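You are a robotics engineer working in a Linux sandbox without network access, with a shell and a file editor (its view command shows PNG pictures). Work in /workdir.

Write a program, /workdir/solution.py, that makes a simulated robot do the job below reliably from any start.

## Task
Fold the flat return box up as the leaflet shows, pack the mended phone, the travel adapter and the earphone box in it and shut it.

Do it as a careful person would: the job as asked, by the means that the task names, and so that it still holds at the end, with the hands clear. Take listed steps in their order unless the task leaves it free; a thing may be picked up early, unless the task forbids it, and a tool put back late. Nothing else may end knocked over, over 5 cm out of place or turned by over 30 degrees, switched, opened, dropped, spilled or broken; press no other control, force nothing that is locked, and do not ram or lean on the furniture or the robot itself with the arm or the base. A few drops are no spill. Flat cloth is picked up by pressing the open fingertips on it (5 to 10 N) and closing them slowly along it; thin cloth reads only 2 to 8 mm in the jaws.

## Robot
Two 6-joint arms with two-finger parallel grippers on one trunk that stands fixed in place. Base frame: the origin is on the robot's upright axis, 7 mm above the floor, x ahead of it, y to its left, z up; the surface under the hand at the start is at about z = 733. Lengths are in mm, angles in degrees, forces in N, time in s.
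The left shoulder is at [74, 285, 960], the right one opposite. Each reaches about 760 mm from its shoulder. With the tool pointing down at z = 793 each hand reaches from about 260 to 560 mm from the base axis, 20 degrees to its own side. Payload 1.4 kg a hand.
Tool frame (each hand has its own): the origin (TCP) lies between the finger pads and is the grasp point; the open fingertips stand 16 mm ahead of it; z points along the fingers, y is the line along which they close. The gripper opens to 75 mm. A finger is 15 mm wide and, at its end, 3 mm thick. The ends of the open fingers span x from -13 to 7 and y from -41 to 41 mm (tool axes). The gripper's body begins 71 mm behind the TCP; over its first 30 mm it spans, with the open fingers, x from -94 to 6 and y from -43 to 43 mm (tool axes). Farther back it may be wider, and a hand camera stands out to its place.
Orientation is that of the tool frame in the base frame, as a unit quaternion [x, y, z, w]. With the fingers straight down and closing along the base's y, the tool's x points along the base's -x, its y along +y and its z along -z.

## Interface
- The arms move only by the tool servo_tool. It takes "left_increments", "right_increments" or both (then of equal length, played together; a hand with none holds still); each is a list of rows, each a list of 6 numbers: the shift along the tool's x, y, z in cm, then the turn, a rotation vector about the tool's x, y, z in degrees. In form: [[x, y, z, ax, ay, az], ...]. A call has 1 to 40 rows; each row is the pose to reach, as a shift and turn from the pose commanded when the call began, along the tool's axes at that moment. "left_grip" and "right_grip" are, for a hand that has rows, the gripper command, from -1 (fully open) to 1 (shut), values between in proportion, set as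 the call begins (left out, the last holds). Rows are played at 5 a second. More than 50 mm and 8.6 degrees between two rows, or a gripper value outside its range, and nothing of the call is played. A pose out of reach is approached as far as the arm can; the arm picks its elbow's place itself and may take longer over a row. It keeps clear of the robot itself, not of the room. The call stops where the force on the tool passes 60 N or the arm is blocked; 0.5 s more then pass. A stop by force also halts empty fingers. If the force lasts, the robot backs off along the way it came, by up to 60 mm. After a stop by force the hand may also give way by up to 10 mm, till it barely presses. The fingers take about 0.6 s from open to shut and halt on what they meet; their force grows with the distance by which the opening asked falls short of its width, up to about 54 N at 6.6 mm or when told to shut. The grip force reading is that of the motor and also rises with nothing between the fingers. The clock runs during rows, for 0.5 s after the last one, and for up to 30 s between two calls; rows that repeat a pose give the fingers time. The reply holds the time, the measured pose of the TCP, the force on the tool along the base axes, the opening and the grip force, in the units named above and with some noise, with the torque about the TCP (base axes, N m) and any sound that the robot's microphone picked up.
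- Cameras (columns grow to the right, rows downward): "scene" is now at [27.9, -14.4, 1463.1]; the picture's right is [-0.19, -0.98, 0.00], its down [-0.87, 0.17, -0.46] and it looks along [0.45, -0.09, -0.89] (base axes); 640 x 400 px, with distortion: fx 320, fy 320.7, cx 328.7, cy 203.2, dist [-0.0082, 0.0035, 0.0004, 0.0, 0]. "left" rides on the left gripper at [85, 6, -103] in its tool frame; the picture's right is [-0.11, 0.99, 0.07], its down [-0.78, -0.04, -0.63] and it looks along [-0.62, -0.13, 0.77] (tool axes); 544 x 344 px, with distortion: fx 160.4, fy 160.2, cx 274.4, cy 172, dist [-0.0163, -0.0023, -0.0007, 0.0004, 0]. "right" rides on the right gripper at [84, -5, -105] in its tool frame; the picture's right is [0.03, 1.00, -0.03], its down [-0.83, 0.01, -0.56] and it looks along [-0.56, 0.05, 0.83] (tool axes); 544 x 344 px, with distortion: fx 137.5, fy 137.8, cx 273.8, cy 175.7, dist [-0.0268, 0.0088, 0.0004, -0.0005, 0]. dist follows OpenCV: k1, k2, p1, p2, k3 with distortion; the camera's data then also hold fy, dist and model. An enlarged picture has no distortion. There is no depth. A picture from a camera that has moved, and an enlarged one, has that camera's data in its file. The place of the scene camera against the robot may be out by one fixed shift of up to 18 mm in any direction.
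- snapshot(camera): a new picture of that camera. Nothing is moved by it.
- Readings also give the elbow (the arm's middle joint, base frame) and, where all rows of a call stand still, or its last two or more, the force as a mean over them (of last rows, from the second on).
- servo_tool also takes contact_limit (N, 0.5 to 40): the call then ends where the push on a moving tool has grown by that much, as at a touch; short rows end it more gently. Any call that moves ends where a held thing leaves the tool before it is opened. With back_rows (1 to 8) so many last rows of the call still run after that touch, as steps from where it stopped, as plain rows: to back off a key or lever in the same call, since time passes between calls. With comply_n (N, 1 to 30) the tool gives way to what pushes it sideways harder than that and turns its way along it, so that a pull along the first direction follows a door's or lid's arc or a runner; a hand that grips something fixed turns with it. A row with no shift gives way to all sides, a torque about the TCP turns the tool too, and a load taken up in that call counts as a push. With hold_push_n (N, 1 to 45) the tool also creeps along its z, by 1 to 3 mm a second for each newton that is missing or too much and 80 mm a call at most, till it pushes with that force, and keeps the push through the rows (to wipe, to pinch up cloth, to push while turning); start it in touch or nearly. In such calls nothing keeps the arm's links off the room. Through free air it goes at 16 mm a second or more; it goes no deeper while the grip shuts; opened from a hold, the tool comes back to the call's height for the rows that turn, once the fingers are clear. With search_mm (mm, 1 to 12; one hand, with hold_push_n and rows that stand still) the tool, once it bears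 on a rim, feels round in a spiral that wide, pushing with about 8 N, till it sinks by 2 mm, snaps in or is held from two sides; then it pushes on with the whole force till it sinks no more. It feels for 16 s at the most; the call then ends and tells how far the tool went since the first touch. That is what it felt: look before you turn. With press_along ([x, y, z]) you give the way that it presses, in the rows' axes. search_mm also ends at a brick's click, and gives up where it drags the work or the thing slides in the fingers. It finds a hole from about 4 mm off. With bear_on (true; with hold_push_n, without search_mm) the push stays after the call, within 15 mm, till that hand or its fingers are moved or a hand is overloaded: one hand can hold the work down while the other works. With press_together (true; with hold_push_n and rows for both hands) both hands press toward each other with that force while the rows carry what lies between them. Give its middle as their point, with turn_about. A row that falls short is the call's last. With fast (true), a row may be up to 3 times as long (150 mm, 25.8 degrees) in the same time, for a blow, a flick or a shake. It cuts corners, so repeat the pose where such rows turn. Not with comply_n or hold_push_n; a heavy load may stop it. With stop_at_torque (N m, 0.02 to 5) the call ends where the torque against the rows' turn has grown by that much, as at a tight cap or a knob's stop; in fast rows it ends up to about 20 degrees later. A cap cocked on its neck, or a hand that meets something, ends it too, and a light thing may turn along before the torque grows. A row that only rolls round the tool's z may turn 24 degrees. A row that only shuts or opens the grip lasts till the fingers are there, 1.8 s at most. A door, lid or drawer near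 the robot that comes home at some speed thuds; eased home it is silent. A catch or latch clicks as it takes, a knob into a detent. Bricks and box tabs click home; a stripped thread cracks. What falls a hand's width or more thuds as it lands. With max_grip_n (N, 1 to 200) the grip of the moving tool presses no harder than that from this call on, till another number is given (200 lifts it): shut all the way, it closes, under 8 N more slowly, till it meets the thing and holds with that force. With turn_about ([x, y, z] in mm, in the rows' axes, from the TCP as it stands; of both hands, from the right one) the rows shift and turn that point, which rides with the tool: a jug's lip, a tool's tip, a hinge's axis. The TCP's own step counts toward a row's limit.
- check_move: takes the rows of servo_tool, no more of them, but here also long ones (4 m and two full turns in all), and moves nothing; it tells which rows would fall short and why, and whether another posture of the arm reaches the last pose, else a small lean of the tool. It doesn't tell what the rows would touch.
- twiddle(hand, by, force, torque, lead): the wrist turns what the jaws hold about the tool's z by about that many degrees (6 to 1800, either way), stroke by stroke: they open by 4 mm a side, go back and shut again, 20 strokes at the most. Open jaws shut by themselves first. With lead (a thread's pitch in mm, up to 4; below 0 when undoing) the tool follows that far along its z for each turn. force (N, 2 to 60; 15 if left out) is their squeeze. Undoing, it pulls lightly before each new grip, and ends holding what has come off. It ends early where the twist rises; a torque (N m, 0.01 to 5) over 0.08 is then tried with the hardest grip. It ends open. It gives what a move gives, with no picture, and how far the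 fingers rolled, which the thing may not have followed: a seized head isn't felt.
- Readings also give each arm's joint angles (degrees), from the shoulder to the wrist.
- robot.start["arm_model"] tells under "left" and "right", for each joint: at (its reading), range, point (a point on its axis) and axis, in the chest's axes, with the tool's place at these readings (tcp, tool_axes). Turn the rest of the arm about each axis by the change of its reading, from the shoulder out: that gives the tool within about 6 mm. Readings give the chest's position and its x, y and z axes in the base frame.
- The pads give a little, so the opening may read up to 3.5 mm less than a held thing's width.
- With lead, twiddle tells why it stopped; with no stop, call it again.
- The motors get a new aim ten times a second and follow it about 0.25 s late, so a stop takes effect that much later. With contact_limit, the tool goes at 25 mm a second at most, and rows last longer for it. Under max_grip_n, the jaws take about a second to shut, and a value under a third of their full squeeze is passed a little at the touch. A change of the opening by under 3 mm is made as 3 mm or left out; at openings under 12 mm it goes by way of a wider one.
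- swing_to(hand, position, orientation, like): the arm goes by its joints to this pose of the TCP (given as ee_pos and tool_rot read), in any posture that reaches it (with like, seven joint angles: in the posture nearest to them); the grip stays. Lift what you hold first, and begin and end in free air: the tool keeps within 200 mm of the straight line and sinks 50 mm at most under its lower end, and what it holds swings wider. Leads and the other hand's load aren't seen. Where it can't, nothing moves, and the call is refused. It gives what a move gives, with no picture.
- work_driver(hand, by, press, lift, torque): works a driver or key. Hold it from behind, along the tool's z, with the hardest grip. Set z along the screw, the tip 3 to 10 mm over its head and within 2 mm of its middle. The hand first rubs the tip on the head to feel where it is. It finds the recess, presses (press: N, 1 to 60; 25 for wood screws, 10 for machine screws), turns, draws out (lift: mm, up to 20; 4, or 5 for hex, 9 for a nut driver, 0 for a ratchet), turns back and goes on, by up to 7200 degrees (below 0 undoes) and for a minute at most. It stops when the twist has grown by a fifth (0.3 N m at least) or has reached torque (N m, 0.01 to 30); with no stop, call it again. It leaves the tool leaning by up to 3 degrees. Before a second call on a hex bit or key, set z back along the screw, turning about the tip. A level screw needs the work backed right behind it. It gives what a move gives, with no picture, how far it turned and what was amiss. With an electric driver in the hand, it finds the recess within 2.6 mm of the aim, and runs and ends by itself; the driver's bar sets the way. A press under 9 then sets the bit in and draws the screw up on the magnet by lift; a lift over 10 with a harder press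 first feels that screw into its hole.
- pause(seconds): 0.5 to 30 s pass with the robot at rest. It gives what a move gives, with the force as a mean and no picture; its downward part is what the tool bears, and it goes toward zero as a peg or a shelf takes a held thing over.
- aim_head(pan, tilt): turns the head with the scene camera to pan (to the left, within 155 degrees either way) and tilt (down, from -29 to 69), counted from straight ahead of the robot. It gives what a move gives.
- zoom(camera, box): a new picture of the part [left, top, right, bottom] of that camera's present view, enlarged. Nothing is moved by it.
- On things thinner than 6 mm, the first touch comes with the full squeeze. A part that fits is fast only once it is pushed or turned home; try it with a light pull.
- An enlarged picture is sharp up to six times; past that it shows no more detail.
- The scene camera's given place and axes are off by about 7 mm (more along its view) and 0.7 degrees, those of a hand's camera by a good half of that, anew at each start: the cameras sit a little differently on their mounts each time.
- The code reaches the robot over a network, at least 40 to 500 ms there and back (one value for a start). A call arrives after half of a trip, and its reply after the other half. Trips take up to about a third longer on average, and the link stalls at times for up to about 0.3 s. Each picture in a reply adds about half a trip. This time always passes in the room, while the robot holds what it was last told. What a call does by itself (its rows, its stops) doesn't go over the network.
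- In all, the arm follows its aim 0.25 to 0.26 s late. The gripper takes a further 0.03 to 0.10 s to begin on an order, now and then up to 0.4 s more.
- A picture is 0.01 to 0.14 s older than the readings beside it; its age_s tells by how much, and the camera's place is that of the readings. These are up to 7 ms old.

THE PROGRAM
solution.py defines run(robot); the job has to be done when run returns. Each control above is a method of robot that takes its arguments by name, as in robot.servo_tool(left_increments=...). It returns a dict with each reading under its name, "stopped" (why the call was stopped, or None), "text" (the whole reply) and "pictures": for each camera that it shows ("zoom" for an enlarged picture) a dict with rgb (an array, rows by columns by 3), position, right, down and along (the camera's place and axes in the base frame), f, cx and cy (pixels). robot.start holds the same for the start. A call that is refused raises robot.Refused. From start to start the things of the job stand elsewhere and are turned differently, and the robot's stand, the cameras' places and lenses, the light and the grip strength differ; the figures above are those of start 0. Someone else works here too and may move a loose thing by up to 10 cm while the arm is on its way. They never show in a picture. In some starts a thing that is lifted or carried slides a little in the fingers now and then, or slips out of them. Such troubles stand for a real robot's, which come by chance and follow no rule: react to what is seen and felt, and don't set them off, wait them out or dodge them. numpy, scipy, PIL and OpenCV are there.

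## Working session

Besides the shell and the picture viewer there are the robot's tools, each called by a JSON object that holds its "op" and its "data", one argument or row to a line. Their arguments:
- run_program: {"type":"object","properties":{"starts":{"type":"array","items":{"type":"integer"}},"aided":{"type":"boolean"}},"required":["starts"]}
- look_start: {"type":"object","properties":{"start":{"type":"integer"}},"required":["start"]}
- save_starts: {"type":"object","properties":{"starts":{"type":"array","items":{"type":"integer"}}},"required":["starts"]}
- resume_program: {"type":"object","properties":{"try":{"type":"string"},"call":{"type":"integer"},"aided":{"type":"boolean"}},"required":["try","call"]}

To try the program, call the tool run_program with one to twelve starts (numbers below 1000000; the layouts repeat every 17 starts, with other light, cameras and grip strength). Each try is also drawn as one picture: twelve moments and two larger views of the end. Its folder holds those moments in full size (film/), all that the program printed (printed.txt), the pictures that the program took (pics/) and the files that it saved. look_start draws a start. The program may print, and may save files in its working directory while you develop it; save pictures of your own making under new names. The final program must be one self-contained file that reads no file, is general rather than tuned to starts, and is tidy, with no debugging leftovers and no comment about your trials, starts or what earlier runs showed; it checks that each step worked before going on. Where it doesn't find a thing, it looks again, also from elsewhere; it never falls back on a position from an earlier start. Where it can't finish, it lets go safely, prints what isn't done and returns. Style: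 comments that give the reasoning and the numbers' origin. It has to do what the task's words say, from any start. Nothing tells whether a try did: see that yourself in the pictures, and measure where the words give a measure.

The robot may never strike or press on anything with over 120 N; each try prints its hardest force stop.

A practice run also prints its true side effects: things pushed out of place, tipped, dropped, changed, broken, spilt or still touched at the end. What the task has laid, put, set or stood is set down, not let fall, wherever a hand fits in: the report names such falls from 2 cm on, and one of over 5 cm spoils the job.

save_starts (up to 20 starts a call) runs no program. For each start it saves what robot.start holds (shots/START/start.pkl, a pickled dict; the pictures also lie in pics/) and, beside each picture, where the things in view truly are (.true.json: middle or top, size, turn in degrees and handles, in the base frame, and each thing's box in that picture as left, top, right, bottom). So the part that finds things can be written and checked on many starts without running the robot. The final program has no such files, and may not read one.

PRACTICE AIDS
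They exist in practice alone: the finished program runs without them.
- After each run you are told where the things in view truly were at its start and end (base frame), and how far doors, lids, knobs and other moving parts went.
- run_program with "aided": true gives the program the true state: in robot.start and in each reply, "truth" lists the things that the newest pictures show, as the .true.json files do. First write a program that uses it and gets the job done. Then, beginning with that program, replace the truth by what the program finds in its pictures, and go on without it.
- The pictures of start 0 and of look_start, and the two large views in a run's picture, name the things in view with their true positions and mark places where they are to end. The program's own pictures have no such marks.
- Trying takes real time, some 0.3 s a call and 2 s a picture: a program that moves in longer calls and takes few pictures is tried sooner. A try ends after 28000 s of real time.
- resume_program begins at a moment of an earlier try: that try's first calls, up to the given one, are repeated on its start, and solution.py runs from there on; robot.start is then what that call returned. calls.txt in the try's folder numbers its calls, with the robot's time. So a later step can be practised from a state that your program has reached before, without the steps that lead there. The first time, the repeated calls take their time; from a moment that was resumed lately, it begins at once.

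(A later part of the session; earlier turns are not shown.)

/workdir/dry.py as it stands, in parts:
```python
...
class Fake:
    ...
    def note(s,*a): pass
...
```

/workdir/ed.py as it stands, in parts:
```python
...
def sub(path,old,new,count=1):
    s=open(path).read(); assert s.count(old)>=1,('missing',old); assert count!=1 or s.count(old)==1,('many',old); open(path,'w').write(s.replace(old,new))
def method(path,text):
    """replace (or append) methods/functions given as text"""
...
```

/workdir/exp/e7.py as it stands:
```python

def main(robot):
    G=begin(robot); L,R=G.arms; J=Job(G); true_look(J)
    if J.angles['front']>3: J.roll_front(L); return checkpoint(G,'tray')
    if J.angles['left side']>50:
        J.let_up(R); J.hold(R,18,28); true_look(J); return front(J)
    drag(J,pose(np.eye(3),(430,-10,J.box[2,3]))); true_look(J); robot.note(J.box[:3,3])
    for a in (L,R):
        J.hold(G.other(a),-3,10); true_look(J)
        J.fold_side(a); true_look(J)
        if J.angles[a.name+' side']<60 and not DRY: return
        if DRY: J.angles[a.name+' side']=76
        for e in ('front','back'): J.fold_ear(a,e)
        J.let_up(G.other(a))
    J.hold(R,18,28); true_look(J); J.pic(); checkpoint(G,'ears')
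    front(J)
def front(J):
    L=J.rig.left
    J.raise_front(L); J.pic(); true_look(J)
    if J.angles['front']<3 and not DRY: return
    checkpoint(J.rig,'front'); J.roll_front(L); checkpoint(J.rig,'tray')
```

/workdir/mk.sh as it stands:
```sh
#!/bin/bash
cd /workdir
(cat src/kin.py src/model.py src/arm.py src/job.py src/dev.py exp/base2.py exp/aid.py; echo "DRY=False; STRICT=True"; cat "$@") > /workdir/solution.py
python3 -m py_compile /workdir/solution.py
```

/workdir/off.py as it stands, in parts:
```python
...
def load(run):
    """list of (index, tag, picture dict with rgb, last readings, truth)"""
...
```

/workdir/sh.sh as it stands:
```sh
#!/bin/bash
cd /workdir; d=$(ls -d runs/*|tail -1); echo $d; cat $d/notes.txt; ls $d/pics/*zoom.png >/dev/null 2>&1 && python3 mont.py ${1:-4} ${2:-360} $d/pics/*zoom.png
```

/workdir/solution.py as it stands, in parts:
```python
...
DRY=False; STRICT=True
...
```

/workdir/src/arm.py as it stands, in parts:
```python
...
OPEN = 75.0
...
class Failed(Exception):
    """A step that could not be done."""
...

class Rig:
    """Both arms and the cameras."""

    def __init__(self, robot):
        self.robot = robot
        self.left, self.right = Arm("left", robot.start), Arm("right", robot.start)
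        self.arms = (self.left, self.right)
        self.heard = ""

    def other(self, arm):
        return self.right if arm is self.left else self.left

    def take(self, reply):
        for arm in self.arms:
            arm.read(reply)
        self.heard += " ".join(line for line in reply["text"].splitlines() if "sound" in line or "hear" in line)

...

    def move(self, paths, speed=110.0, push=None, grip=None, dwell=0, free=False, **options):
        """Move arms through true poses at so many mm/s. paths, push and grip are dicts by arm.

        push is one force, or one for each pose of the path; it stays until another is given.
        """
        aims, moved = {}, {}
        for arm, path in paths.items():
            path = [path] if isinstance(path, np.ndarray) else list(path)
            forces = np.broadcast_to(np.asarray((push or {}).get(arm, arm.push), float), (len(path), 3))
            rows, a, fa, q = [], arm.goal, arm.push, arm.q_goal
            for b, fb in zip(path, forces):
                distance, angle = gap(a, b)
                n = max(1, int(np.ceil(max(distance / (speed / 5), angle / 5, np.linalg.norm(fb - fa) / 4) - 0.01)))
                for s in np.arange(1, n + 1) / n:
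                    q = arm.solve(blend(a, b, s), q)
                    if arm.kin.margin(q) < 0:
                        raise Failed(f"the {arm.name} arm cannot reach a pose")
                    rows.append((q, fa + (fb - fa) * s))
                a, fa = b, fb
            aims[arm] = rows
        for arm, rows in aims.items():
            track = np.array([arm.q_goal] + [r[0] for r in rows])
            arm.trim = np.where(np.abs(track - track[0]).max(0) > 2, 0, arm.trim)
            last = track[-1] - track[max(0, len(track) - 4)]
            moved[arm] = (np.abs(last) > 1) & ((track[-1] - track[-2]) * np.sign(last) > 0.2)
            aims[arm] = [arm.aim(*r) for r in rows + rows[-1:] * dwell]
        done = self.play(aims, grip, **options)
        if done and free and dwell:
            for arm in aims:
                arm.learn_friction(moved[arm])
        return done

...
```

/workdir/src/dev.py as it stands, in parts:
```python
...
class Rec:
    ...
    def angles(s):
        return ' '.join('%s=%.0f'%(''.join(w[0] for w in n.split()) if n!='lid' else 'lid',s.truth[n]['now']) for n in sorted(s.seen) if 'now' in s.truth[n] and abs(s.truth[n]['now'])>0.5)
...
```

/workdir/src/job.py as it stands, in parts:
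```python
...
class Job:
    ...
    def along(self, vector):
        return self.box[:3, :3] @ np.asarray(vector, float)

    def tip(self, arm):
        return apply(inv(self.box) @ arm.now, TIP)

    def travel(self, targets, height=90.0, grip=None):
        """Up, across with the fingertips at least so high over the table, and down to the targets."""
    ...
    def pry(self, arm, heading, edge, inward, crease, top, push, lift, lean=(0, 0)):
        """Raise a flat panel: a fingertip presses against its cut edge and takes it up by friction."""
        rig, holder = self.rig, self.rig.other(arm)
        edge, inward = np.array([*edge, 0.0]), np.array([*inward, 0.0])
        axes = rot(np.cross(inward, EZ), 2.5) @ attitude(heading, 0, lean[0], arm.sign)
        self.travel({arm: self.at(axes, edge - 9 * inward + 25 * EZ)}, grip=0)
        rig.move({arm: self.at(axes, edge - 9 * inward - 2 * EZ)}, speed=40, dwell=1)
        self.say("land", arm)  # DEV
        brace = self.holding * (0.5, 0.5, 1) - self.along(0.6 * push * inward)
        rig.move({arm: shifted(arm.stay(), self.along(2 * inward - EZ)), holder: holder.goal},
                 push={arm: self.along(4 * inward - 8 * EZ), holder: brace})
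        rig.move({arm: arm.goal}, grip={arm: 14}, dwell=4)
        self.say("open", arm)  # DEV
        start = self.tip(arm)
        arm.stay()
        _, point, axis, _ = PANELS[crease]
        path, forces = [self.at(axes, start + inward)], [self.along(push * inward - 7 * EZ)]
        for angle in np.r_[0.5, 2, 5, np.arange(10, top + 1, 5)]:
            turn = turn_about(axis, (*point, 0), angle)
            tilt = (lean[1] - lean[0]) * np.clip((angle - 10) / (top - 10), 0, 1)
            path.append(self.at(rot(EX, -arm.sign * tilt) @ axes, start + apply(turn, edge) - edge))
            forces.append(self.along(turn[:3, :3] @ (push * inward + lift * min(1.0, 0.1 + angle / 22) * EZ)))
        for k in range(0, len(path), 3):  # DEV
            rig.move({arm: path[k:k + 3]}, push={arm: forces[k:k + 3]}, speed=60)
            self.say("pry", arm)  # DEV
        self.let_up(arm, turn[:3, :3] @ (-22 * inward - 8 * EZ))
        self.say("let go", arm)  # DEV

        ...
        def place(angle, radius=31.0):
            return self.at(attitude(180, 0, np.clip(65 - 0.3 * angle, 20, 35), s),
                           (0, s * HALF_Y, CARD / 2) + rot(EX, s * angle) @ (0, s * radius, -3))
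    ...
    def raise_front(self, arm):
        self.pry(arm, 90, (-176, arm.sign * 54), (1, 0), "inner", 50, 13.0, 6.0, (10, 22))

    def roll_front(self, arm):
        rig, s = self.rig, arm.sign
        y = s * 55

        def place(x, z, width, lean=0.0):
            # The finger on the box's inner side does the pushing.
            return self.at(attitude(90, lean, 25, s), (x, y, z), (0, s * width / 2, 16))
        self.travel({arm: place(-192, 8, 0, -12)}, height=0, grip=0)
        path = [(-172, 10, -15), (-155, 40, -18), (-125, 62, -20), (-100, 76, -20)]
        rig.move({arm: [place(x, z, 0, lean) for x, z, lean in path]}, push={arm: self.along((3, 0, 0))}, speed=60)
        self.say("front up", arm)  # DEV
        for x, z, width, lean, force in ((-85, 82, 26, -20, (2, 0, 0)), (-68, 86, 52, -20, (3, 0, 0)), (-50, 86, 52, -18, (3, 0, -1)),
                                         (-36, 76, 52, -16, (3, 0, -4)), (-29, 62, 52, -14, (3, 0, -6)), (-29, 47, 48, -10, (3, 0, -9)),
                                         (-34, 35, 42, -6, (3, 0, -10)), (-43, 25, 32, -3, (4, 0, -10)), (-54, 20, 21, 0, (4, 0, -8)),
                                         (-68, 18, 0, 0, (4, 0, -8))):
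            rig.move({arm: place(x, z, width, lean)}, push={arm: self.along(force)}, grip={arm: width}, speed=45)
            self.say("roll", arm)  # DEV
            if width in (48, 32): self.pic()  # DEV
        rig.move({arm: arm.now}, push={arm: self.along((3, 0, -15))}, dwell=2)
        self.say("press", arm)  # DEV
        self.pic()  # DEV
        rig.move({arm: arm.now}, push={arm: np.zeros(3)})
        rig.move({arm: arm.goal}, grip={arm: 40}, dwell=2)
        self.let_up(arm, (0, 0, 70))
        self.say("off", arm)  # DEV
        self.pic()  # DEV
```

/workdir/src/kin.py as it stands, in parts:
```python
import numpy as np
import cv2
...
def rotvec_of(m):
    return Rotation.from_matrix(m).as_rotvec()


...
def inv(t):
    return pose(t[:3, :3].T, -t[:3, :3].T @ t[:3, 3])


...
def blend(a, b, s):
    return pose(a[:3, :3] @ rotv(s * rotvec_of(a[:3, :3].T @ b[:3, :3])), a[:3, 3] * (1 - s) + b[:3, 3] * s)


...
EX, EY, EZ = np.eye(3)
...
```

```bash
cd /workdir && cat dry.py ed.py mont.py; ls runs; tail -30 runs/025_start4/notes.txt; cat runs/023_start4/notes.txt; cat runs/025_start4/calls.txt | tail -8
```

```text
"""dry run of solution.py (needs STATE): reach margins and arm-arm clearance per step"""
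import sys,pickle
from scipy.spatial import cKDTree
exec(open('/workdir/solution.py').read()); DRY=True
def boxpts(x0,x1,y0,y1,z0,z1,d=12):
    g=np.stack(np.meshgrid(*[np.linspace(a,b,max(2,int(abs(b-a)/d)+1)) for a,b in((x0,x1),(y0,y1),(z0,z1))]),-1).reshape(-1,3); return g
def cyl(a,b,r):
    u=unit(b-a); v=unit(np.cross(u,[.3,.5,.8])); w=np.cross(u,v); th=np.linspace(0,6.28,14)
    return np.vstack([a+(b-a)*s+rr*(np.outer(np.cos(th),v)+np.outer(np.sin(th),w)) for s in np.linspace(0,1,int(np.linalg.norm(b-a)/14)+2) for rr in ((r,r/2) if s in(0,1) else (r,))])
def handpts(w):
    P=[]
    for z in np.arange(16,-73,-8.):
        x=np.interp(-z,[-16,0,15,30,42],[-8,-28,-46,-66,-95]); th=np.interp(-z,[-16,0,15,30,42,70],[2.5,6,11,18,27,30])
        for s in(1,-1): P.append(boxpts(x,6,s*w/2,s*(w/2+th),z,z))
    P+=[boxpts(-95,6,-46,46,-60,-80),cyl(np.array([-44,0,-75.]),np.array([-44,0,-195.]),30),boxpts(-98,-74,-16,16,-80,-110),boxpts(-15,75,-6,6,-119,-131),boxpts(73,104,-16,16,-105,-140)]
    return np.vstack(P)
def cloud(a,q,true=True):
    e=a.errors*true
    t,p,ax=a.kin.chain(q+e[:6]); p=p+e[6:9]; T=a.true_pose(q,e); c=apply(T,(-44,0,-165))
    return apply(T,handpts(a.width)),np.vstack([cyl(c,c+100*ax[4],45),cyl(p[3]-45*ax[3],p[3]+45*ax[3],45),cyl(p[2],p[3],55),cyl(p[3],c+70*ax[4],40)])
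TRACK=[]; import os; MODES=eval(os.environ.get('M','(1,0)'))
def boxcloud(B,angles,skip=('floor',)):
    out=[]
    for n,T in panel_poses(angles).items():
        if n in skip: continue
        o=np.array(PANELS[n][3],np.float32); g=boxpts(o[:,0].min(),o[:,0].max(),o[:,1].min(),o[:,1].max(),1.5,1.5,4)[::2]
        out.append(apply(B@T,g[[cv2.pointPolygonTest(o,(float(p[0]),float(p[1])),True)>-.5 for p in g]]))
    return np.vstack(out)
class Fake:
    truth={}; seen=set(); start={}
    def note(s,*a): pass
    def __getattr__(s,n): return lambda **k:None
stat=[99,99,None,99,99]
_aim=Arm.aim
def aim(a,q,push): _aim(a,q,push); return q,a.q_aim.copy()
def play(G,aims,grips=None,**o):
    for a,w in (grips or {}).items(): a.width=w
    n=max(map(len,aims.values()))
    for i in range(n):
        for a,r in aims.items():
            a.q,a.q_aim=r[min(i,len(r)-1)]; m=a.margin(a.q)
            if m<stat[0]: stat[0]=m; stat[2]=(a.name,np.round(a.q).tolist())
        if (n-1-i)%3: continue
        TRACK.append([None]+[(a.q.copy(),a.width) for a in G.arms])
        for true in MODES:
            A,B=[cloud(a,a.q if true else a.q_aim,true) for a in G.arms]
            stat[1]=min(stat[1],cKDTree(A[0]).query(B[0],distance_upper_bound=60)[0].min())
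            stat[3]=min(stat[3],cKDTree(np.vstack(A)).query(B[1],distance_upper_bound=60)[0].min(),cKDTree(B[0]).query(A[1],distance_upper_bound=60)[0].min())
            P=np.vstack(A+B); stat[4]=min(stat[4],np.hypot(np.maximum(P[:,0]-145,0),np.maximum(abs(P[:,2]-885)-15,0)).min())
    return True
Arm.aim=aim; Rig.play=play; Arm.learn_friction=lambda *a:0; Rig.settle=lambda *a,**k:0; Rig.take=lambda *a:0
def say(J,tag,a=None):
    if stat[0]<10 or min(stat[1],stat[3],stat[4])<25: print(tag,'margin %.0f'%stat[0],stat[2] if stat[0]<10 else '','hands %.0f wrists %.0f plate %.0f'%(stat[1],stat[3],stat[4]))
    stat[:]=99,99,None,99,99
    for t in TRACK: t[0]=t[0] or tag
Job.say=say; Job.pic=lambda *a,**k:0; checkpoint=lambda *a:0
_s=Arm.solve
def solve(a,t,near=None):
    global LAST; q=_s(a,t,near); LAST=(a.name,np.round(t[:3,3]),q if q is None else np.round(q)); return q
Arm.solve=solve
if __name__=='__main__':
    try: main(Fake()); print('dry ok')
    except Failed: print([f.name+':%d'%f.lineno for f in traceback.extract_tb(sys.exc_info()[2])][1:-1],LAST)
import re
def sub(path,old,new,count=1):
    s=open(path).read(); assert s.count(old)>=1,('missing',old); assert count!=1 or s.count(old)==1,('many',old); open(path,'w').write(s.replace(old,new))
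def method(path,text):
    """replace (or append) methods/functions given as text"""
    s=open(path).read(); ind=re.match(r'\n*( *)',text).group(1)
    for part in re.split(r'\n+(?=%sdef )'%ind,'\n'+text.strip('\n'))[1:]:
        name=re.match(r' *def (\w+)',part).group(1)
        m=re.search(r'^%sdef %s\(.*?\n(?=\n*(?:^ {0,%d}\S|\Z))'%(ind,name,len(ind)),s,re.S|re.M)
        s=s[:m.start()]+part+'\n'+s[m.end():] if m else s.rstrip('\n')+'\n\n'+('' if ind else '\n')+part+'\n'
    open(path,'w').write(s)
import sys,glob
from PIL import Image,ImageDraw
# mont.py cols width files...
cols=int(sys.argv[1]); w=int(sys.argv[2]); fs=sys.argv[3:]
h=int(w*0.63); W=Image.new('RGB',(cols*w,((len(fs)+cols-1)//cols)*h))
for i,f in enumerate(fs):
    im=Image.open(f).convert('RGB'); k=min(w/im.width,h/im.height); im=im.resize((int(im.width*k),int(im.height*k)),Image.LANCZOS)
    im=im.point(lambda v:int(255*(v/255)**0.75))
    ImageDraw.Draw(im).text((3,3),f.split('/')[-1][:-4],fill=(255,255,0))
    W.paste(im,((i%cols)*w,(i//cols)*h))
W.save('/workdir/pics/a.png')
002_start2
003_start4
004_start4
005_start4
006_start4
007_start12
007_start4
007_start9
008_start12
009_start4
010_start4
011_start4
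012_start4
013_start4
014_start4
015_start4
016_start4
017_start4
018_start4
019_start4
020_start4
021_start4
022_start4
023_start4
024_start4
025_start4
[4] hold r 12,-27,-1 F -0,-7,30 w0 lbe=83 lfe=83 ls=80 rbe=82 rfe=81 rs=81  
[6] land l -187,57,2 F -1,1,11 w0   
[8] open l -182,57,2 F -5,3,11 w12   
[9] pry l -181,54,4 F -11,-1,0 w13 iw=1 wt=1  
[10] pry l -178,54,18 F -14,-2,2 w13 iw=9 wt=9  
[11] pry l -173,54,30 F -14,0,3 w13 iw=16 wt=15  
[12] pry l -163,56,42 F -12,1,9 w13 iw=34 wt=14  
[13] pry l -89,43,70 F -0,-0,0 w14 iw=36 wt=0  
[14] let go l -107,44,82 F 1,-2,-1 w14   
[4] hold r 19,-32,1 F 0,-6,26 w0 lbe=83 lfe=83 ls=80 rbe=82 rfe=81 rs=81  
[6] land l -187,52,0 F -0,-0,7 w0   
[8] open l -182,51,-0 F -4,2,8 w12  BOX 2,0,0,0,0 
[9] pry l -181,51,3 F -6,-0,-1 w13 fw=1 BOX 2,0,0,0,0 
[10] pry l -175,51,31 F -6,-3,-0 w13 fw=9 iw=8 wt=8 BOX 2,0,0,0,0 
[11] pry l -163,51,53 F -5,-2,1 w13 fw=16 iw=14 wt=15 BOX 2,0,0,0,0 
[12] pry l -144,52,76 F -5,-1,3 w13 fw=30 wt=19 BOX 2,0,0,0,0 
[13] let go l -165,53,84 F 1,-0,-0 w14 fw=8 iw=-1 wt=3 BOX 2,0,0,0,0 
[16] front up l -66,61,85 F -3,4,0 w0 fw=68 iw=16 lfe=84 rfe=84 rs=79 wt=43  
[17] roll l -40,58,89 F -3,2,-0 w0 fw=87 iw=12 lfe=91 ls=79 rfe=91 wt=34  
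[18] roll l -27,58,78 F -3,2,4 w0 fw=92 iw=22 lfe=98 rfe=98 wt=38  
[19] roll l -30,59,61 F -2,1,5 w16 iw=36 ls=81 rs=81 wt=45  
[21] roll l -31,57,62 F -0,2,6 w32 fw=84 iw=33 lfe=89 ls=82 rfe=88 rs=82 wt=52  
[22] roll l -40,57,61 F 1,1,7 w48 fw=65 iw=34 lfe=84 ls=81 rfe=84 rs=81 wt=64  
[23] roll l -41,58,60 F 1,5,19 w48   
[24] roll l -42,58,52 F 0,6,22 w37 fw=66 iw=36 lfe=88 ls=90 rfe=88 rs=90 wt=79  
[26] roll l -46,57,51 F -1,6,23 w28 iw=35 lfe=89 rfe=89  
[27] roll l -51,57,51 F -1,6,23 w19 lfe=90 rfe=90  
[28] roll l -57,56,51 F -1,4,15 w0 fw=70 lfe=96 rfe=96  
[29] press l -54,59,51 F -3,0,12 w0 iw=34  
[33] off l -48,56,128 F -0,-0,-0 w40 fw=49 iw=18 lfe=83 ls=81 rfe=81 rs=81 wt=45  
[35] CHECKPOINT tray
97 287.8 s servo_tool
98 289.9 s servo_tool
99 291.3 s servo_tool
100 292.7 s servo_tool
101 294.1 s servo_tool
102 295.1 s servo_tool
103 297.2 s servo_tool
104 297.5 s zoom
```

View /workdir/start0/pics/000_scene.png

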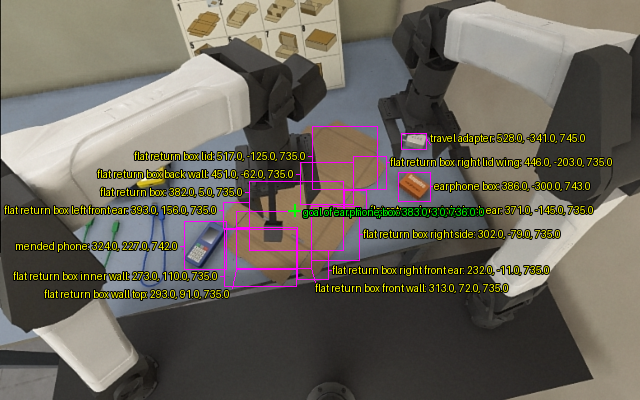

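```bash
cd /workdir && cat > /tmp/p.py <<'E'
from ed import *
sub('src/job.py',"""            forces.append(self.along(turn[:3, :3] @ (push * inward + lift * min(1.0, 0.1 + angle / 22) * EZ)))""",
"""            fade = np.interp(angle, (15, 60), (1, 0.1))
            forces.append(self.along(turn[:3, :3] @ (fade * push * inward + lift * min(1.0, 0.1 + angle / 22) * EZ)))""")
sub('src/job.py','"inner", 50, 13.0, 6.0, (10, 22))','"inner", 70, 13.0, 5.5, (10, 22))')
sub('src/job.py',"path = [(-172, 10, -15), (-155, 40, -18), (-125, 62, -20), (-100, 76, -20)]","path = [(-170, 8, -18), (-155, 35, -20), (-128, 58, -20), (-100, 74, -20)]")
sub('src/job.py',"""        self.travel({arm: place(-192, 8, 0, -12)}, height=0, grip=0)""","""        self.travel({arm: place(-192, 8, 0, -15)}, height=0 if self.tip(arm)[0] < -145 else 70, grip=0)""")
sub('src/job.py',"""((-85, 82, 26, -20, (2, 0, 0)), (-68, 86, 52, -20, (3, 0, 0)), (-50, 86, 52, -18, (3, 0, -1)),
                                         (-36, 76, 52, -16, (3, 0, -4)), (-29, 62, 52, -14, (3, 0, -6)), (-29, 47, 48, -10, (3, 0, -9)),
                                         (-34, 35, 42, -6,""","""((-85, 82, 30, -20, (2, 0, 0)), (-68, 86, 64, -20, (3, 0, 0)), (-50, 86, 64, -18, (3, 0, -1)),
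                                         (-36, 76, 64, -16, (3, 0, -4)), (-29, 62, 64, -14, (3, 0, -6)), (-29, 47, 58, -10, (3, 0, -9)),
                                         (-34, 35, 45, -6,""")
sub('src/job.py',"if width in (48, 32)","if width in (58, 32)")
sub('exp/e7.py',"if J.angles['front']<3 and not DRY","if J.angles['front']+J.angles['top']+J.angles['inner']<8 and not DRY")
sub('exp/e7.py',"if J.angles['front']>3:","if J.angles['front']+J.angles['top']+J.angles['inner']>8:")
E
PYTHONPATH=. python3 /tmp/p.py && ./mk.sh exp/e7.py runs/019_start4/ck_ears.txt && python3 dry.py
```

```text
pry margin 54  hands 99 wrists 15 plate 60
pry margin 54  hands 99 wrists 17 plate 58
front up margin 30  hands 99 wrists 58 plate 21
dry ok
```

{"op": "resume_program", "data": {
  "try": "019_start4",
  "call": 89,
  "aided": true
}}

```text
start 4: the program ran to its end; ended at 299 s after 16 calls; force stops 0; side effects: pb box is still touched; picture: runs/026_start4/film.png
truly, at the start (base frame, mm): flat return box middle [418.0, -38.0, 739.0], turned -88.0 degrees; mended phone middle [517.0, 209.0, 746.0], turned -16.0 degrees; flat return box inside top [419.0, -38.0, 741.0], turned -88.0 degrees; travel adapter middle [469.0, -274.0, 749.0], turned 77.0 degrees; earphone box middle [380.0, -263.0, 748.0], turned -22.0 degrees; flat return box left front ear middle [316.0, 74.0, 739.0], turned to -0.0 degrees (shut 90.0, open 0.0); flat return box inner wall middle [266.0, -43.0, 739.0], turned to -0.0 degrees (shut 90.0, open 0.0); flat return box right front ear middle [324.0, -157.0, 739.0], turned to -0.0 degrees (shut 90.0, open 0.0); flat return box wall top middle [294.0, -42.0, 739.0], turned to -0.0 degrees (shut 90.0, open 0.0);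 flat return box front wall middle [322.0, -41.0, 739.0], turned to -0.0 degrees (shut 90.0, open 0.0); flat return box right side middle [422.0, -154.0, 739.0], turned to 0.0 degrees (shut 90.0, open 0.0); flat return box left side middle [414.0, 78.0, 739.0], turned to 0.0 degrees (shut 90.0, open 0.0); flat return box right back ear middle [518.0, -151.0, 739.0], turned to 0.0 degrees (shut 90.0, open 0.0); blue charging lead middle [332.0, 285.0, 740.0]; narrow blue plug middle [436.0, 229.0, 742.0], turned -76.0 degrees; flat return box left back ear middle [509.0, 81.0, 739.0], turned to 0.0 degrees (shut 90.0, open 0.0)
truly, at the end (base frame, mm): flat return box middle [436.0, -14.0, 739.0], turned -90.0 degrees; mended phone middle [517.0, 209.0, 746.0], turned -16.0 degrees; flat return box inside top [438.0, -14.0, 741.0], turned -90.0 degrees; travel adapter middle [469.0, -274.0, 749.0], turned 77.0 degrees; earphone box middle [380.0, -263.0, 748.0], turned -22.0 degrees; flat return box right side middle [436.0, -109.0, 764.0], turned to 80.8 degrees (shut 90.0, open 0.0); flat return box right back ear middle [508.0, -83.0, 768.0], turned to 82.3 degrees (shut 90.0, open 0.0); flat return box back wall middle [532.0, -14.0, 739.0], turned to 0.0 degrees (shut 90.0, open 0.0); flat return box right front ear middle [363.0, -81.0, 768.0], turned to 81.2 degrees (shut 90.0, open 0.0); flat return box inner wall middle [285.0, -14.0, 741.0], turned to -0.6 degrees (shut 90.0, open 0.0); flat return box wall top middle [312.0, -14.0, 740.0], turned to 2.7 degrees (shut 90.0, open 0.0); flat return box front wall middle [340.0, -14.0, 739.0], turned to 0.0 degrees (shut 90.0, open 0.0); flat return box left back ear middle [508.0, 55.0, 768.0], turned to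 83.4 degrees (shut 90.0, open 0.0); flat return box left front ear middle [364.0, 53.0, 768.0], turned to 83.0 degrees (shut 90.0, open 0.0); flat return box left side middle [436.0, 82.0, 764.0], turned to 80.1 degrees (shut 90.0, open 0.0); flat return box lid middle [623.0, -14.0, 739.0], turned to -0.0 degrees (shut 90.0, open 0.0)
truly, parts that move: flat return box left front ear turns from 90 (shut) to 0 (open) degrees: -0 at the start, -0 to 83.1 on the way, 83 at the end; flat return box inner wall turns from 90 (shut) to 0 (open) degrees: -0 at the start, -0.6 to 14.7 on the way, -0.6 at the end; flat return box right front ear turns from 90 (shut) to 0 (open) degrees: -0 at the start, -0 to 81.2 on the way, 81.2 at the end; flat return box wall top turns from 90 (shut) to 0 (open) degrees: -0 at the start, -0 to 17.5 on the way, 2.7 at the end; flat return box front wall turns from 90 (shut) to 0 (open) degrees: -0 at the start, -0 to 10 on the way, 0 at the end; flat return box right side turns from 90 (shut) to 0 (open) degrees: 0 at the start, 0 to 80.8 on the way, 80.8 at the end; flat return box left side turns from 90 (shut) to 0 (open) degrees: 0 at the start, 0 to 80.1 on the way, 80.1 at the end; flat return box right back ear turns from 90 (shut) to 0 (open) degrees: 0 at the start, 0 to 82.3 on the way, 82.3 at the end
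```

```bash
cd /workdir && ./sh.sh 3 420
```

```text
runs/026_start4
[4] hold r 11,-27,-1 F 1,-7,30 w0 lbe=83 lfe=83 ls=80 rbe=82 rfe=81 rs=81  
[6] land l -188,57,2 F -1,0,10 w0   
[8] open l -181,56,2 F -4,2,10 w12  BOX 2,0,0,0,0 
[9] pry l -180,54,3 F -12,-0,-1 w13  BOX 2,0,0,0,0 
[10] pry l -177,54,16 F -14,1,1 w13 iw=8 wt=8 BOX 2,0,0,0,0 
[11] pry l -174,55,29 F -10,-0,3 w13 fw=3 iw=11 wt=12 BOX 2,0,0,0,0 
[12] pry l -172,56,37 F -8,-1,2 w13 fw=7 iw=12 BOX 2,0,0,0,0 
[13] pry l -168,56,45 F -8,0,1 w13 fw=10 iw=13 wt=14 BOX 2,0,0,0,0 
[14] pry l -165,56,48 F -8,-0,3 w13 fw=9 iw=15 wt=18 BOX 2,0,0,0,0 
[15] let go l -179,56,66 F 1,-0,-0 w14 fw=0 iw=-1 wt=3 BOX 2,0,0,0,0 
```

```bash
cd /workdir && cat > /tmp/p.py <<'E'
from ed import *
sub('src/job.py',"fade = np.interp(angle, (15, 60), (1, 0.1))","fade = np.interp(angle, (10, 55), (1, 0.4))")
sub('src/job.py','"inner", 70, 13.0, 5.5, (10, 22))','"front", 50, 13.0, 4.0, (10, 25))')
E
PYTHONPATH=. python3 /tmp/p.py && ./mk.sh exp/e7.py runs/019_start4/ck_ears.txt && python3 dry.py
```

```text
pry margin 54  hands 99 wrists 14 plate 60
pry margin 54  hands 99 wrists 22 plate 59
front up margin 30  hands 99 wrists 58 plate 21
dry ok
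```

{"op": "resume_program", "data": {
  "try": "019_start4",
  "call": 89,
  "aided": true
}}

```text
start 4: the program ran to its end; ended at 316 s after 27 calls; force stops 0; side effects: pb box is still touched; pb box front is still touched; pb box inner is still touched; picture: runs/027_start4/film.png
truly, at the start (base frame, mm): flat return box middle [418.0, -38.0, 739.0], turned -88.0 degrees; mended phone middle [517.0, 209.0, 746.0], turned -16.0 degrees; flat return box inside top [419.0, -38.0, 741.0], turned -88.0 degrees; travel adapter middle [469.0, -274.0, 749.0], turned 77.0 degrees; earphone box middle [380.0, -263.0, 748.0], turned -22.0 degrees; flat return box left front ear middle [316.0, 74.0, 739.0], turned to -0.0 degrees (shut 90.0, open 0.0); flat return box inner wall middle [266.0, -43.0, 739.0], turned to -0.0 degrees (shut 90.0, open 0.0); flat return box right front ear middle [324.0, -157.0, 739.0], turned to -0.0 degrees (shut 90.0, open 0.0); flat return box wall top middle [294.0, -42.0, 739.0], turned to -0.0 degrees (shut 90.0, open 0.0); flat return box front wall middle [322.0, -41.0, 739.0], turned to -0.0 degrees (shut 90.0, open 0.0); flat return box right side middle [422.0, -154.0, 739.0], turned to 0.0 degrees (shut 90.0, open 0.0); flat return box left side middle [414.0, 78.0, 739.0], turned to 0.0 degrees (shut 90.0, open 0.0); flat return box right back ear middle [518.0, -151.0, 739.0], turned to 0.0 degrees (shut 90.0, open 0.0); blue charging lead middle [332.0, 285.0, 740.0]; narrow blue plug middle [436.0, 229.0, 742.0], turned -76.0 degrees; flat return box left back ear middle [509.0, 81.0, 739.0], turned to 0.0 degrees (shut 90.0, open 0.0)
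truly, at the end (base frame, mm): flat return box middle [436.0, -14.0, 739.0], turned -90.0 degrees; mended phone middle [517.0, 209.0, 746.0], turned -16.0 degrees; flat return box inside top [438.0, -14.0, 741.0], turned -90.0 degrees; travel adapter middle [469.0, -274.0, 749.0], turned 77.0 degrees; earphone box middle [380.0, -263.0, 748.0], turned -22.0 degrees; flat return box left front ear middle [369.0, 50.0, 766.0], turned to 92.4 degrees (shut 90.0, open 0.0); flat return box right side middle [436.0, -107.0, 764.0], turned to 86.0 degrees (shut 90.0, open 0.0); flat return box inner wall middle [384.0, -14.0, 773.0], turned to 94.1 degrees (shut 90.0, open 0.0); flat return box front wall middle [365.0, -14.0, 764.0], turned to 90.6 degrees (shut 90.0, open 0.0); flat return box wall top middle [368.0, -14.0, 791.0], turned to 49.6 degrees (shut 90.0, open 0.0); flat return box right back ear middle [508.0, -80.0, 766.0], turned to 82.3 degrees (shut 90.0, open 0.0); flat return box left side middle [436.0, 79.0, 764.0], turned to 86.0 degrees (shut 90.0, open 0.0); flat return box right front ear middle [369.0, -78.0, 766.0], turned to 92.4 degrees (shut 90.0, open 0.0); flat return box back wall middle [532.0, -14.0, 739.0], turned to 0.0 degrees (shut 90.0, open 0.0); flat return box left back ear middle [507.0, 52.0, 766.0], turned to 83.4 degrees (shut 90.0, open 0.0); flat return box lid middle [623.0, -14.0, 739.0], turned to -0.0 degrees (shut 90.0, open 0.0)
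truly, parts that move: flat return box left front ear turns from 90 (shut) to 0 (open) degrees: -0 at the start, -0 to 97.9 on the way, 92.4 at the end; flat return box inner wall turns from 90 (shut) to 0 (open) degrees: -0 at the start, -0 to 94.1 on the way, 94.1 at the end; flat return box right front ear turns from 90 (shut) to 0 (open) degrees: -0 at the start, -0 to 97.9 on the way, 92.4 at the end; flat return box wall top turns from 90 (shut) to 0 (open) degrees: -0 at the start, -0 to 54.3 on the way, 49.6 at the end; flat return box front wall turns from 90 (shut) to 0 (open) degrees: -0 at the start, -0 to 91.7 on the way, 90.6 at the end; flat return box right side turns from 90 (shut) to 0 (open) degrees: 0 at the start, 0 to 86 on the way, 86 at the end; flat return box left side turns from 90 (shut) to 0 (open) degrees: 0 at the start, 0 to 86 on the way, 86 at the end; flat return box right back ear turns from 90 (shut) to 0 (open) degrees: 0 at the start, 0 to 82.3 on the way, 82.3 at the end
```

```bash
cd /workdir && ./sh.sh 3 420
```

```text
runs/027_start4
[4] hold r 13,-26,0 F -2,-7,29 w0 lbe=83 lfe=83 ls=80 rbe=82 rfe=81 rs=81  
[6] land l -188,57,2 F -0,0,9 w0   
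[8] open l -182,56,2 F -4,2,10 w12   
[9] pry l -180,53,4 F -13,1,-0 w13 iw=1 wt=1 BOX 2,0,0,0,0 
[10] pry l -171,54,33 F -12,-1,2 w13 fw=2 iw=15 wt=16 BOX 2,0,0,0,0 
[11] pry l -108,42,74 F 1,-2,-0 w14 fw=0 iw=6 wt=21 BOX 2,0,0,0,0 
[12] pry l -95,45,94 F 0,-1,-1 w14  BOX 2,0,0,0,0 
[13] pry l -96,47,96 F -0,-1,0 w14  BOX 2,0,0,0,0 
[14] let go l -115,47,108 F 1,-1,-0 w14  BOX 2,0,0,0,0 
[16] CHECKPOINT front
[18] front up l -96,60,75 F -4,3,1 w0 fw=38 iw=20 wt=54  
[19] roll l -97,58,76 F -2,1,-0 w30 fw=53 iw=18 wt=50  
[20] roll l -94,57,76 F -2,2,0 w64 fw=70 iw=15 lfe=85 rfe=85 rs=79 wt=42  
[21] roll l -74,55,78 F -3,1,1 w64 fw=82 iw=14 lfe=88 ls=79 rfe=88 wt=40  
[22] roll l -59,56,68 F -3,2,3 w64 fw=92 iw=19 lfe=98 ls=80 rfe=98 rs=80 wt=41  
[23] roll l -54,57,53 F -2,0,4 w64 fw=91 iw=38 ls=81 rs=81 wt=45  
[24] roll l -53,58,40 F -4,2,8 w58 iw=69 lfe=95 ls=83 rfe=95 rs=83 wt=38  
[26] roll l -48,58,29 F -3,1,7 w45 iw=76 lfe=94 ls=84 rfe=94 rs=84 wt=47  
[27] STOP stopped in row 1 (left hand): the held thing left the tool; the commanded pose is now the measured one []
EXC Failed('stop') run:638 main:748 front:763 roll_front:599 move:431 play:399
```

```bash
cd /workdir && python3 -c "
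import pickle
L=pickle.load(open('runs/027_start4/log.pkl','rb'))
print(L[-1][2]['text'][:1500])
print(L[-2][2]['right_force'],L[-2][2]['left_grip_force'])
"
```

```text
t: 315.6
left_ee_pos: [382.0, 59.4, 767.7]
left_tool_rot: [0.691, 0.704, -0.108, 0.124]
left_force: [-1.5, 0.7, 3.6]
left_moment: [0.0, -0.07, 0.02]
left_width: 32.0
left_grip_force: 0.5
left_joint angles: [35.7, 37.2, 0.0, 105.4, 24.9, 75.6, -51.7]
left_elbow: [206.1, 195.0, 1170.3]
right_ee_pos: [448.3, -49.2, 757.6]
right_tool_rot: [-0.445, 0.861, 0.24, 0.06]
right_force: [0.7, -1.0, 6.4]
right_moment: [0.03, -0.03, 0.0]
right_width: 0.0
right_grip_force: 44.8
right_joint angles: [25.4, 57.8, 0.0, 71.6, 44.0, 62.0, -27.7]
right_elbow: [280.1, -195.8, 1101.1]
left joints allow a turn about the tool's z of: [60.0, -180.0]
chest position: [-0.2, -0.2, 960.1]
chest axes: [[1.0, 0.0, 0.0002], [0.0, 1.0, 0.0], [-0.0002, 0.0, 1.0]]
head pan, tilt: [-3.2, 60.7]
stopped in row 1 (left hand): the held thing left the tool; the commanded pose is now the measured one
[6.1, -3.3, 27.2] 0.5
```

View /workdir/pics/a.png

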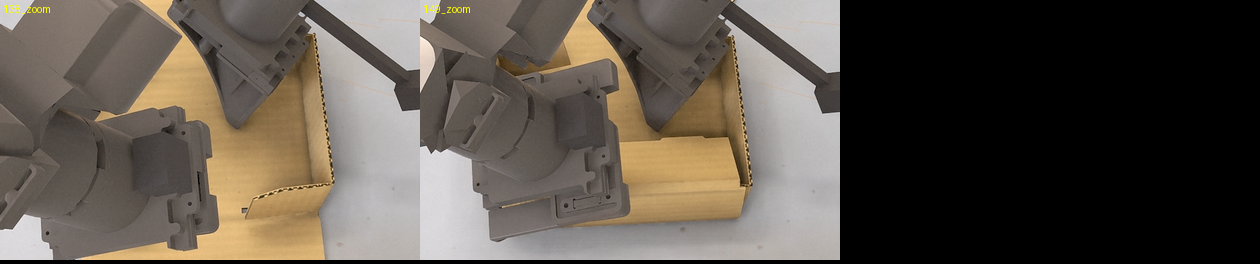

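```bash
cd /workdir && cat > /tmp/p.py <<'E'
from ed import *
method('src/arm.py','''
    def play(self, aims, grips=None):
        """Send one commanded pose per row for each arm named. False if the robot stopped on the way."""
        while aims:
            count = min(40, max(len(rows) for rows in aims.values()))
            call = {}
            for arm, rows in aims.items():
                rows = (rows + rows[-1:] * count)[:count]
                steps = [inv(arm.commanded) @ t for t in rows]
                call[arm.name + "_increments"] = [np.r_[t[:3, 3] / 10, np.degrees(rotvec_of(t[:3, :3]))].tolist() for t in steps]
                if grips and arm in grips:
                    call[arm.name + "_grip"] = float(np.clip(1 - 2 * grips[arm] / OPEN, -1, 1))
                if any(d > 48 or a > 8.3 for d, a in map(gap, [arm.commanded] + rows, rows)):
                    call["fast"] = True      # friction leads that change sign can lengthen a row
                arm.commanded = rows[-1]
            reply = self.robot.servo_tool(**call)
            self.take(reply)
            if not reply["stopped"] and not any("out of reach" in key for key in reply):
                aims = {arm: rows[count:] for arm, rows in aims.items() if len(rows) > count}
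                continue
            self.robot.note("STOP", reply["stopped"], [reply[k] for k in reply if "out of reach" in k])  # DEV
            # Any stop makes both arms take their measured poses as their commands.
            if "left the tool" in str(reply["stopped"]) and not self.carrying:
                # Card that only slid between the jaws counts as a lost load: go on from that row.
                row = int((re.findall(r"row (\\d+)", reply["stopped"]) or [count])[0]) - 1
                rest = {arm: aims.get(arm, [])[row:] or [arm.commanded] for arm in self.arms}
                aims = {arm: [blend(arm.reading, rows[0], s) for s in (0.25, 0.5, 0.75)] + rows for arm, rows in rest.items()}
                for arm in self.arms:
                    arm.commanded = arm.reading
                continue
            if STRICT: raise Failed("stop")  # DEV
            for arm in self.arms:
                arm.commanded, arm.q_goal, arm.push = arm.reading, arm.q.copy(), np.zeros(3)
            return False
        return True
''')
sub('src/arm.py','''dwell=0, free=False, **options):''','''dwell=0, free=False):''')
sub('src/arm.py','''self.play(aims, grip, **options)''','''self.play(aims, grip)''')
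sub('src/arm.py','''class Rig:
    """Both arms and the cameras."""
''','''class Rig:
    """Both arms and the cameras."""

    carrying = False
''')
sub('src/kin.py','import numpy as np','import re\n\nimport numpy as np')
sub('src/job.py',"fade = np.interp(angle, (10, 55), (1, 0.4))","fade = np.interp(angle, (5, 20), (1, 0.6))")
E
PYTHONPATH=. python3 /tmp/p.py && ./mk.sh exp/e7.py runs/019_start4/ck_ears.txt && python3 dry.py
```

```text
pry margin 54  hands 99 wrists 14 plate 60
front up margin 30  hands 99 wrists 58 plate 21
dry ok
```

{"op": "resume_program", "data": {
  "try": "019_start4",
  "call": 89,
  "aided": true
}}

```text
start 4: the program ran to its end; ended at 302 s after 17 calls; force stops 1, the hardest at 60 N; side effects: pb box is still touched; picture: runs/028_start4/film.png
truly, at the start (base frame, mm): flat return box middle [418.0, -38.0, 739.0], turned -88.0 degrees; mended phone middle [517.0, 209.0, 746.0], turned -16.0 degrees; flat return box inside top [419.0, -38.0, 741.0], turned -88.0 degrees; travel adapter middle [469.0, -274.0, 749.0], turned 77.0 degrees; earphone box middle [380.0, -263.0, 748.0], turned -22.0 degrees; flat return box left front ear middle [316.0, 74.0, 739.0], turned to -0.0 degrees (shut 90.0, open 0.0); flat return box inner wall middle [266.0, -43.0, 739.0], turned to -0.0 degrees (shut 90.0, open 0.0); flat return box right front ear middle [324.0, -157.0, 739.0], turned to -0.0 degrees (shut 90.0, open 0.0); flat return box wall top middle [294.0, -42.0, 739.0], turned to -0.0 degrees (shut 90.0, open 0.0); flat return box front wall middle [322.0, -41.0, 739.0], turned to -0.0 degrees (shut 90.0, open 0.0); flat return box right side middle [422.0, -154.0, 739.0], turned to 0.0 degrees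 (shut 90.0, open 0.0); flat return box left side middle [414.0, 78.0, 739.0], turned to 0.0 degrees (shut 90.0, open 0.0); flat return box right back ear middle [518.0, -151.0, 739.0], turned to 0.0 degrees (shut 90.0, open 0.0); blue charging lead middle [332.0, 285.0, 740.0]; narrow blue plug middle [436.0, 229.0, 742.0], turned -76.0 degrees; flat return box left back ear middle [509.0, 81.0, 739.0], turned to 0.0 degrees (shut 90.0, open 0.0)
truly, at the end (base frame, mm): flat return box middle [434.0, -13.0, 739.0], turned -90.0 degrees; mended phone middle [517.0, 209.0, 746.0], turned -16.0 degrees; flat return box inside top [436.0, -13.0, 741.0], turned -90.0 degrees; travel adapter middle [469.0, -274.0, 749.0], turned 77.0 degrees; earphone box middle [380.0, -263.0, 748.0], turned -22.0 degrees; flat return box right side middle [435.0, -109.0, 764.0], turned to 80.8 degrees (shut 90.0, open 0.0); flat return box right back ear middle [507.0, -81.0, 768.0], turned to 82.3 degrees (shut 90.0, open 0.0); flat return box back wall middle [530.0, -12.0, 739.0], turned to 0.0 degrees (shut 90.0, open 0.0); flat return box right front ear middle [362.0, -81.0, 768.0], turned to 81.2 degrees (shut 90.0, open 0.0); flat return box inner wall middle [285.0, -14.0, 752.0], turned to -1.3 degrees (shut 90.0, open 0.0); flat return box wall top middle [310.0, -14.0, 741.0], turned to 24.5 degrees (shut 90.0, open 0.0); flat return box front wall middle [338.0, -14.0, 739.0], turned to -0.0 degrees (shut 90.0, open 0.0); flat return box left back ear middle [505.0, 56.0, 768.0], turned to 83.4 degrees (shut 90.0, open 0.0); flat return box left side middle [433.0, 83.0, 764.0], turned to 80.1 degrees (shut 90.0, open 0.0); flat return box left front ear middle [362.0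, 53.0, 768.0], turned to 83.1 degrees (shut 90.0, open 0.0); flat return box lid middle [621.0, -12.0, 739.0], turned to -0.0 degrees (shut 90.0, open 0.0)
truly, parts that move: flat return box left front ear turns from 90 (shut) to 0 (open) degrees: -0 at the start, -0 to 83.1 on the way, 83.1 at the end; flat return box inner wall turns from 90 (shut) to 0 (open) degrees: -0 at the start, -1.3 to 14.9 on the way, -1.3 at the end; flat return box right front ear turns from 90 (shut) to 0 (open) degrees: -0 at the start, -0 to 81.2 on the way, 81.2 at the end; flat return box wall top turns from 90 (shut) to 0 (open) degrees: -0 at the start, -0 to 44.5 on the way, 24.5 at the end; flat return box front wall turns from 90 (shut) to 0 (open) degrees: -0 at the start, -0 to 8.6 on the way, -0 at the end; flat return box right side turns from 90 (shut) to 0 (open) degrees: 0 at the start, 0 to 80.8 on the way, 80.8 at the end; flat return box left side turns from 90 (shut) to 0 (open) degrees: 0 at the start, 0 to 80.1 on the way, 80.1 at the end; flat return box right back ear turns from 90 (shut) to 0 (open) degrees: 0 at the start, 0 to 82.3 on the way, 82.3 at the end
```

```bash
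cd /workdir && ./sh.sh 3 420
```

```text
runs/028_start4
[4] hold r 12,-27,-1 F -0,-7,30 w0 lbe=83 lfe=83 ls=80 rbe=82 rfe=81 rs=81  
[6] land l -187,57,2 F -1,1,10 w0   
[8] open l -183,57,2 F -6,2,10 w13   
[9] pry l -182,54,6 F -12,-0,0 w13 iw=2 wt=2  
[10] pry l -175,55,33 F -9,-2,1 w13 fw=5 iw=12 wt=12  
[11] pry l -148,57,62 F -3,0,2 w14 fw=9 iw=15 wt=44  
[12] pry l -102,52,89 F -1,-1,-2 w14 fw=0 iw=-1 wt=24  
[13] pry l -96,54,95 F -0,0,-1 w14   
[14] let go l -115,55,105 F 2,-2,-0 w14   
[16] CHECKPOINT front
[17] STOP stopped in row 7 (left hand): the force on the tool passed its limit at 60 N (the readings are from after the stop); the commanded pose is now the measured one []
EXC Failed('stop') run:653 main:763 front:778 roll_front:606 travel:514 move:446 play:414
```

```bash
cd /workdir && python3 -c "
import pickle
L=pickle.load(open('runs/028_start4/log.pkl','rb'))
print(L[-1][2]['text'][:330]); print(len(L[-1][1]['left_increments']))
print(L[-2][2]['text'][:330])
L=pickle.load(open('runs/027_start4/log.pkl','rb'))
print(L[17][2]['text'][:330])
"; ls runs/028_start4/film; python3 mont.py 2 620 $(ls runs/028_start4/film/* | tail -2)
```

```text
t: 301.4
left_ee_pos: [238.3, 80.6, 747.3]
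left_tool_rot: [0.694, 0.698, -0.016, 0.174]
left_force: [-0.4, 0.7, -0.3]
left_moment: [-0.05, -0.03, 0.0]
left_width: 0.0
left_grip_force: 0.0
left_joint angles: [57.2, 20.9, 0.0, 144.5, -5.4, 92.5, -32.8]
left_elbow: [121.8, 204.0, 1207.0]
right_ee_pos: [446.7, -48.5, 757.8]
right_to
7
t: 298.8
left_ee_pos: [319.3, 62.3, 845.9]
left_tool_rot: [0.686, 0.7, -0.047, 0.194]
left_force: [1.4, -0.2, -1.2]
left_mean force: [1.36, -0.8, -0.48]
left_moment: [-0.01, -0.02, -0.05]
left_width: 14.1
left_grip_force: 0.1
left_joint angles: [45.0, 12.3, 0.0, 124.0, 21.2, 85.0, -42.8]
left_elbow: [113.9, 246.2, 1218.0]
right_
t: 301.0
left_ee_pos: [238.9, 78.9, 746.8]
left_tool_rot: [0.692, 0.7, -0.017, 0.173]
left_force: [-6.2, 5.9, 19.7]
left_moment: [0.0, 0.07, -0.08]
left_width: 0.0
left_grip_force: 45.1
left_joint angles: [57.1, 21.3, 0.0, 143.9, -5.0, 92.3, -32.7]
left_elbow: [122.8, 203.0, 1206.0]
right_ee_pos: [440.3, -52.4, 748.2]
right_tool
00_264s.png
01_264s.png
02_283s.png
03_283s.png
04_283s.png
05_283s.png
06_299s.png
07_299s.png
08_299s.png
09_299s.png
10_302s.png
11_302s.png
```

View /workdir/runs/028_start4/film.png

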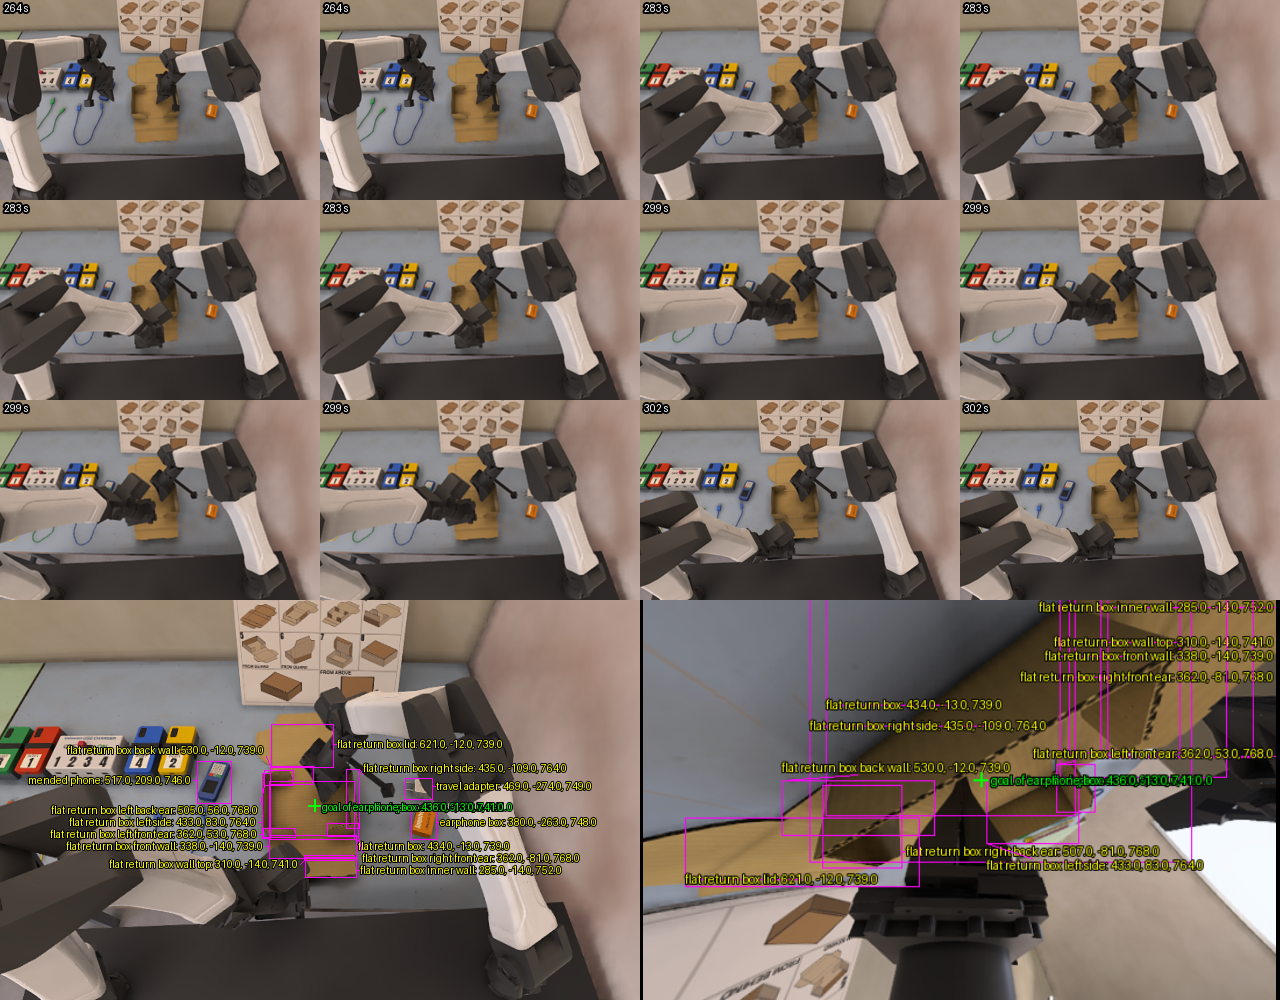

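```bash
cd /workdir && cat > /tmp/p.py <<'E'
from ed import *
sub('src/arm.py','''                for s in np.arange(1, n + 1) / n:
''','''                steps = np.arange(1.0, n + 1)
                if b is path[-1] and distance / n > 12:      # the soft arm overshoots a sudden halt
                    steps = np.r_[steps[:-1], n - 0.5, n - 0.2, n - 0.06, n]
                for s in steps / n:
''')
E
PYTHONPATH=. python3 /tmp/p.py && grep -n pause runs/028_start4/calls.txt | tail -1; ./mk.sh exp/e7.py runs/028_start4/ck_front.txt && python3 dry.py
```

```text
105:105 298.8 s pause
front up margin 30  hands 99 wrists 58 plate 21
dry ok
```

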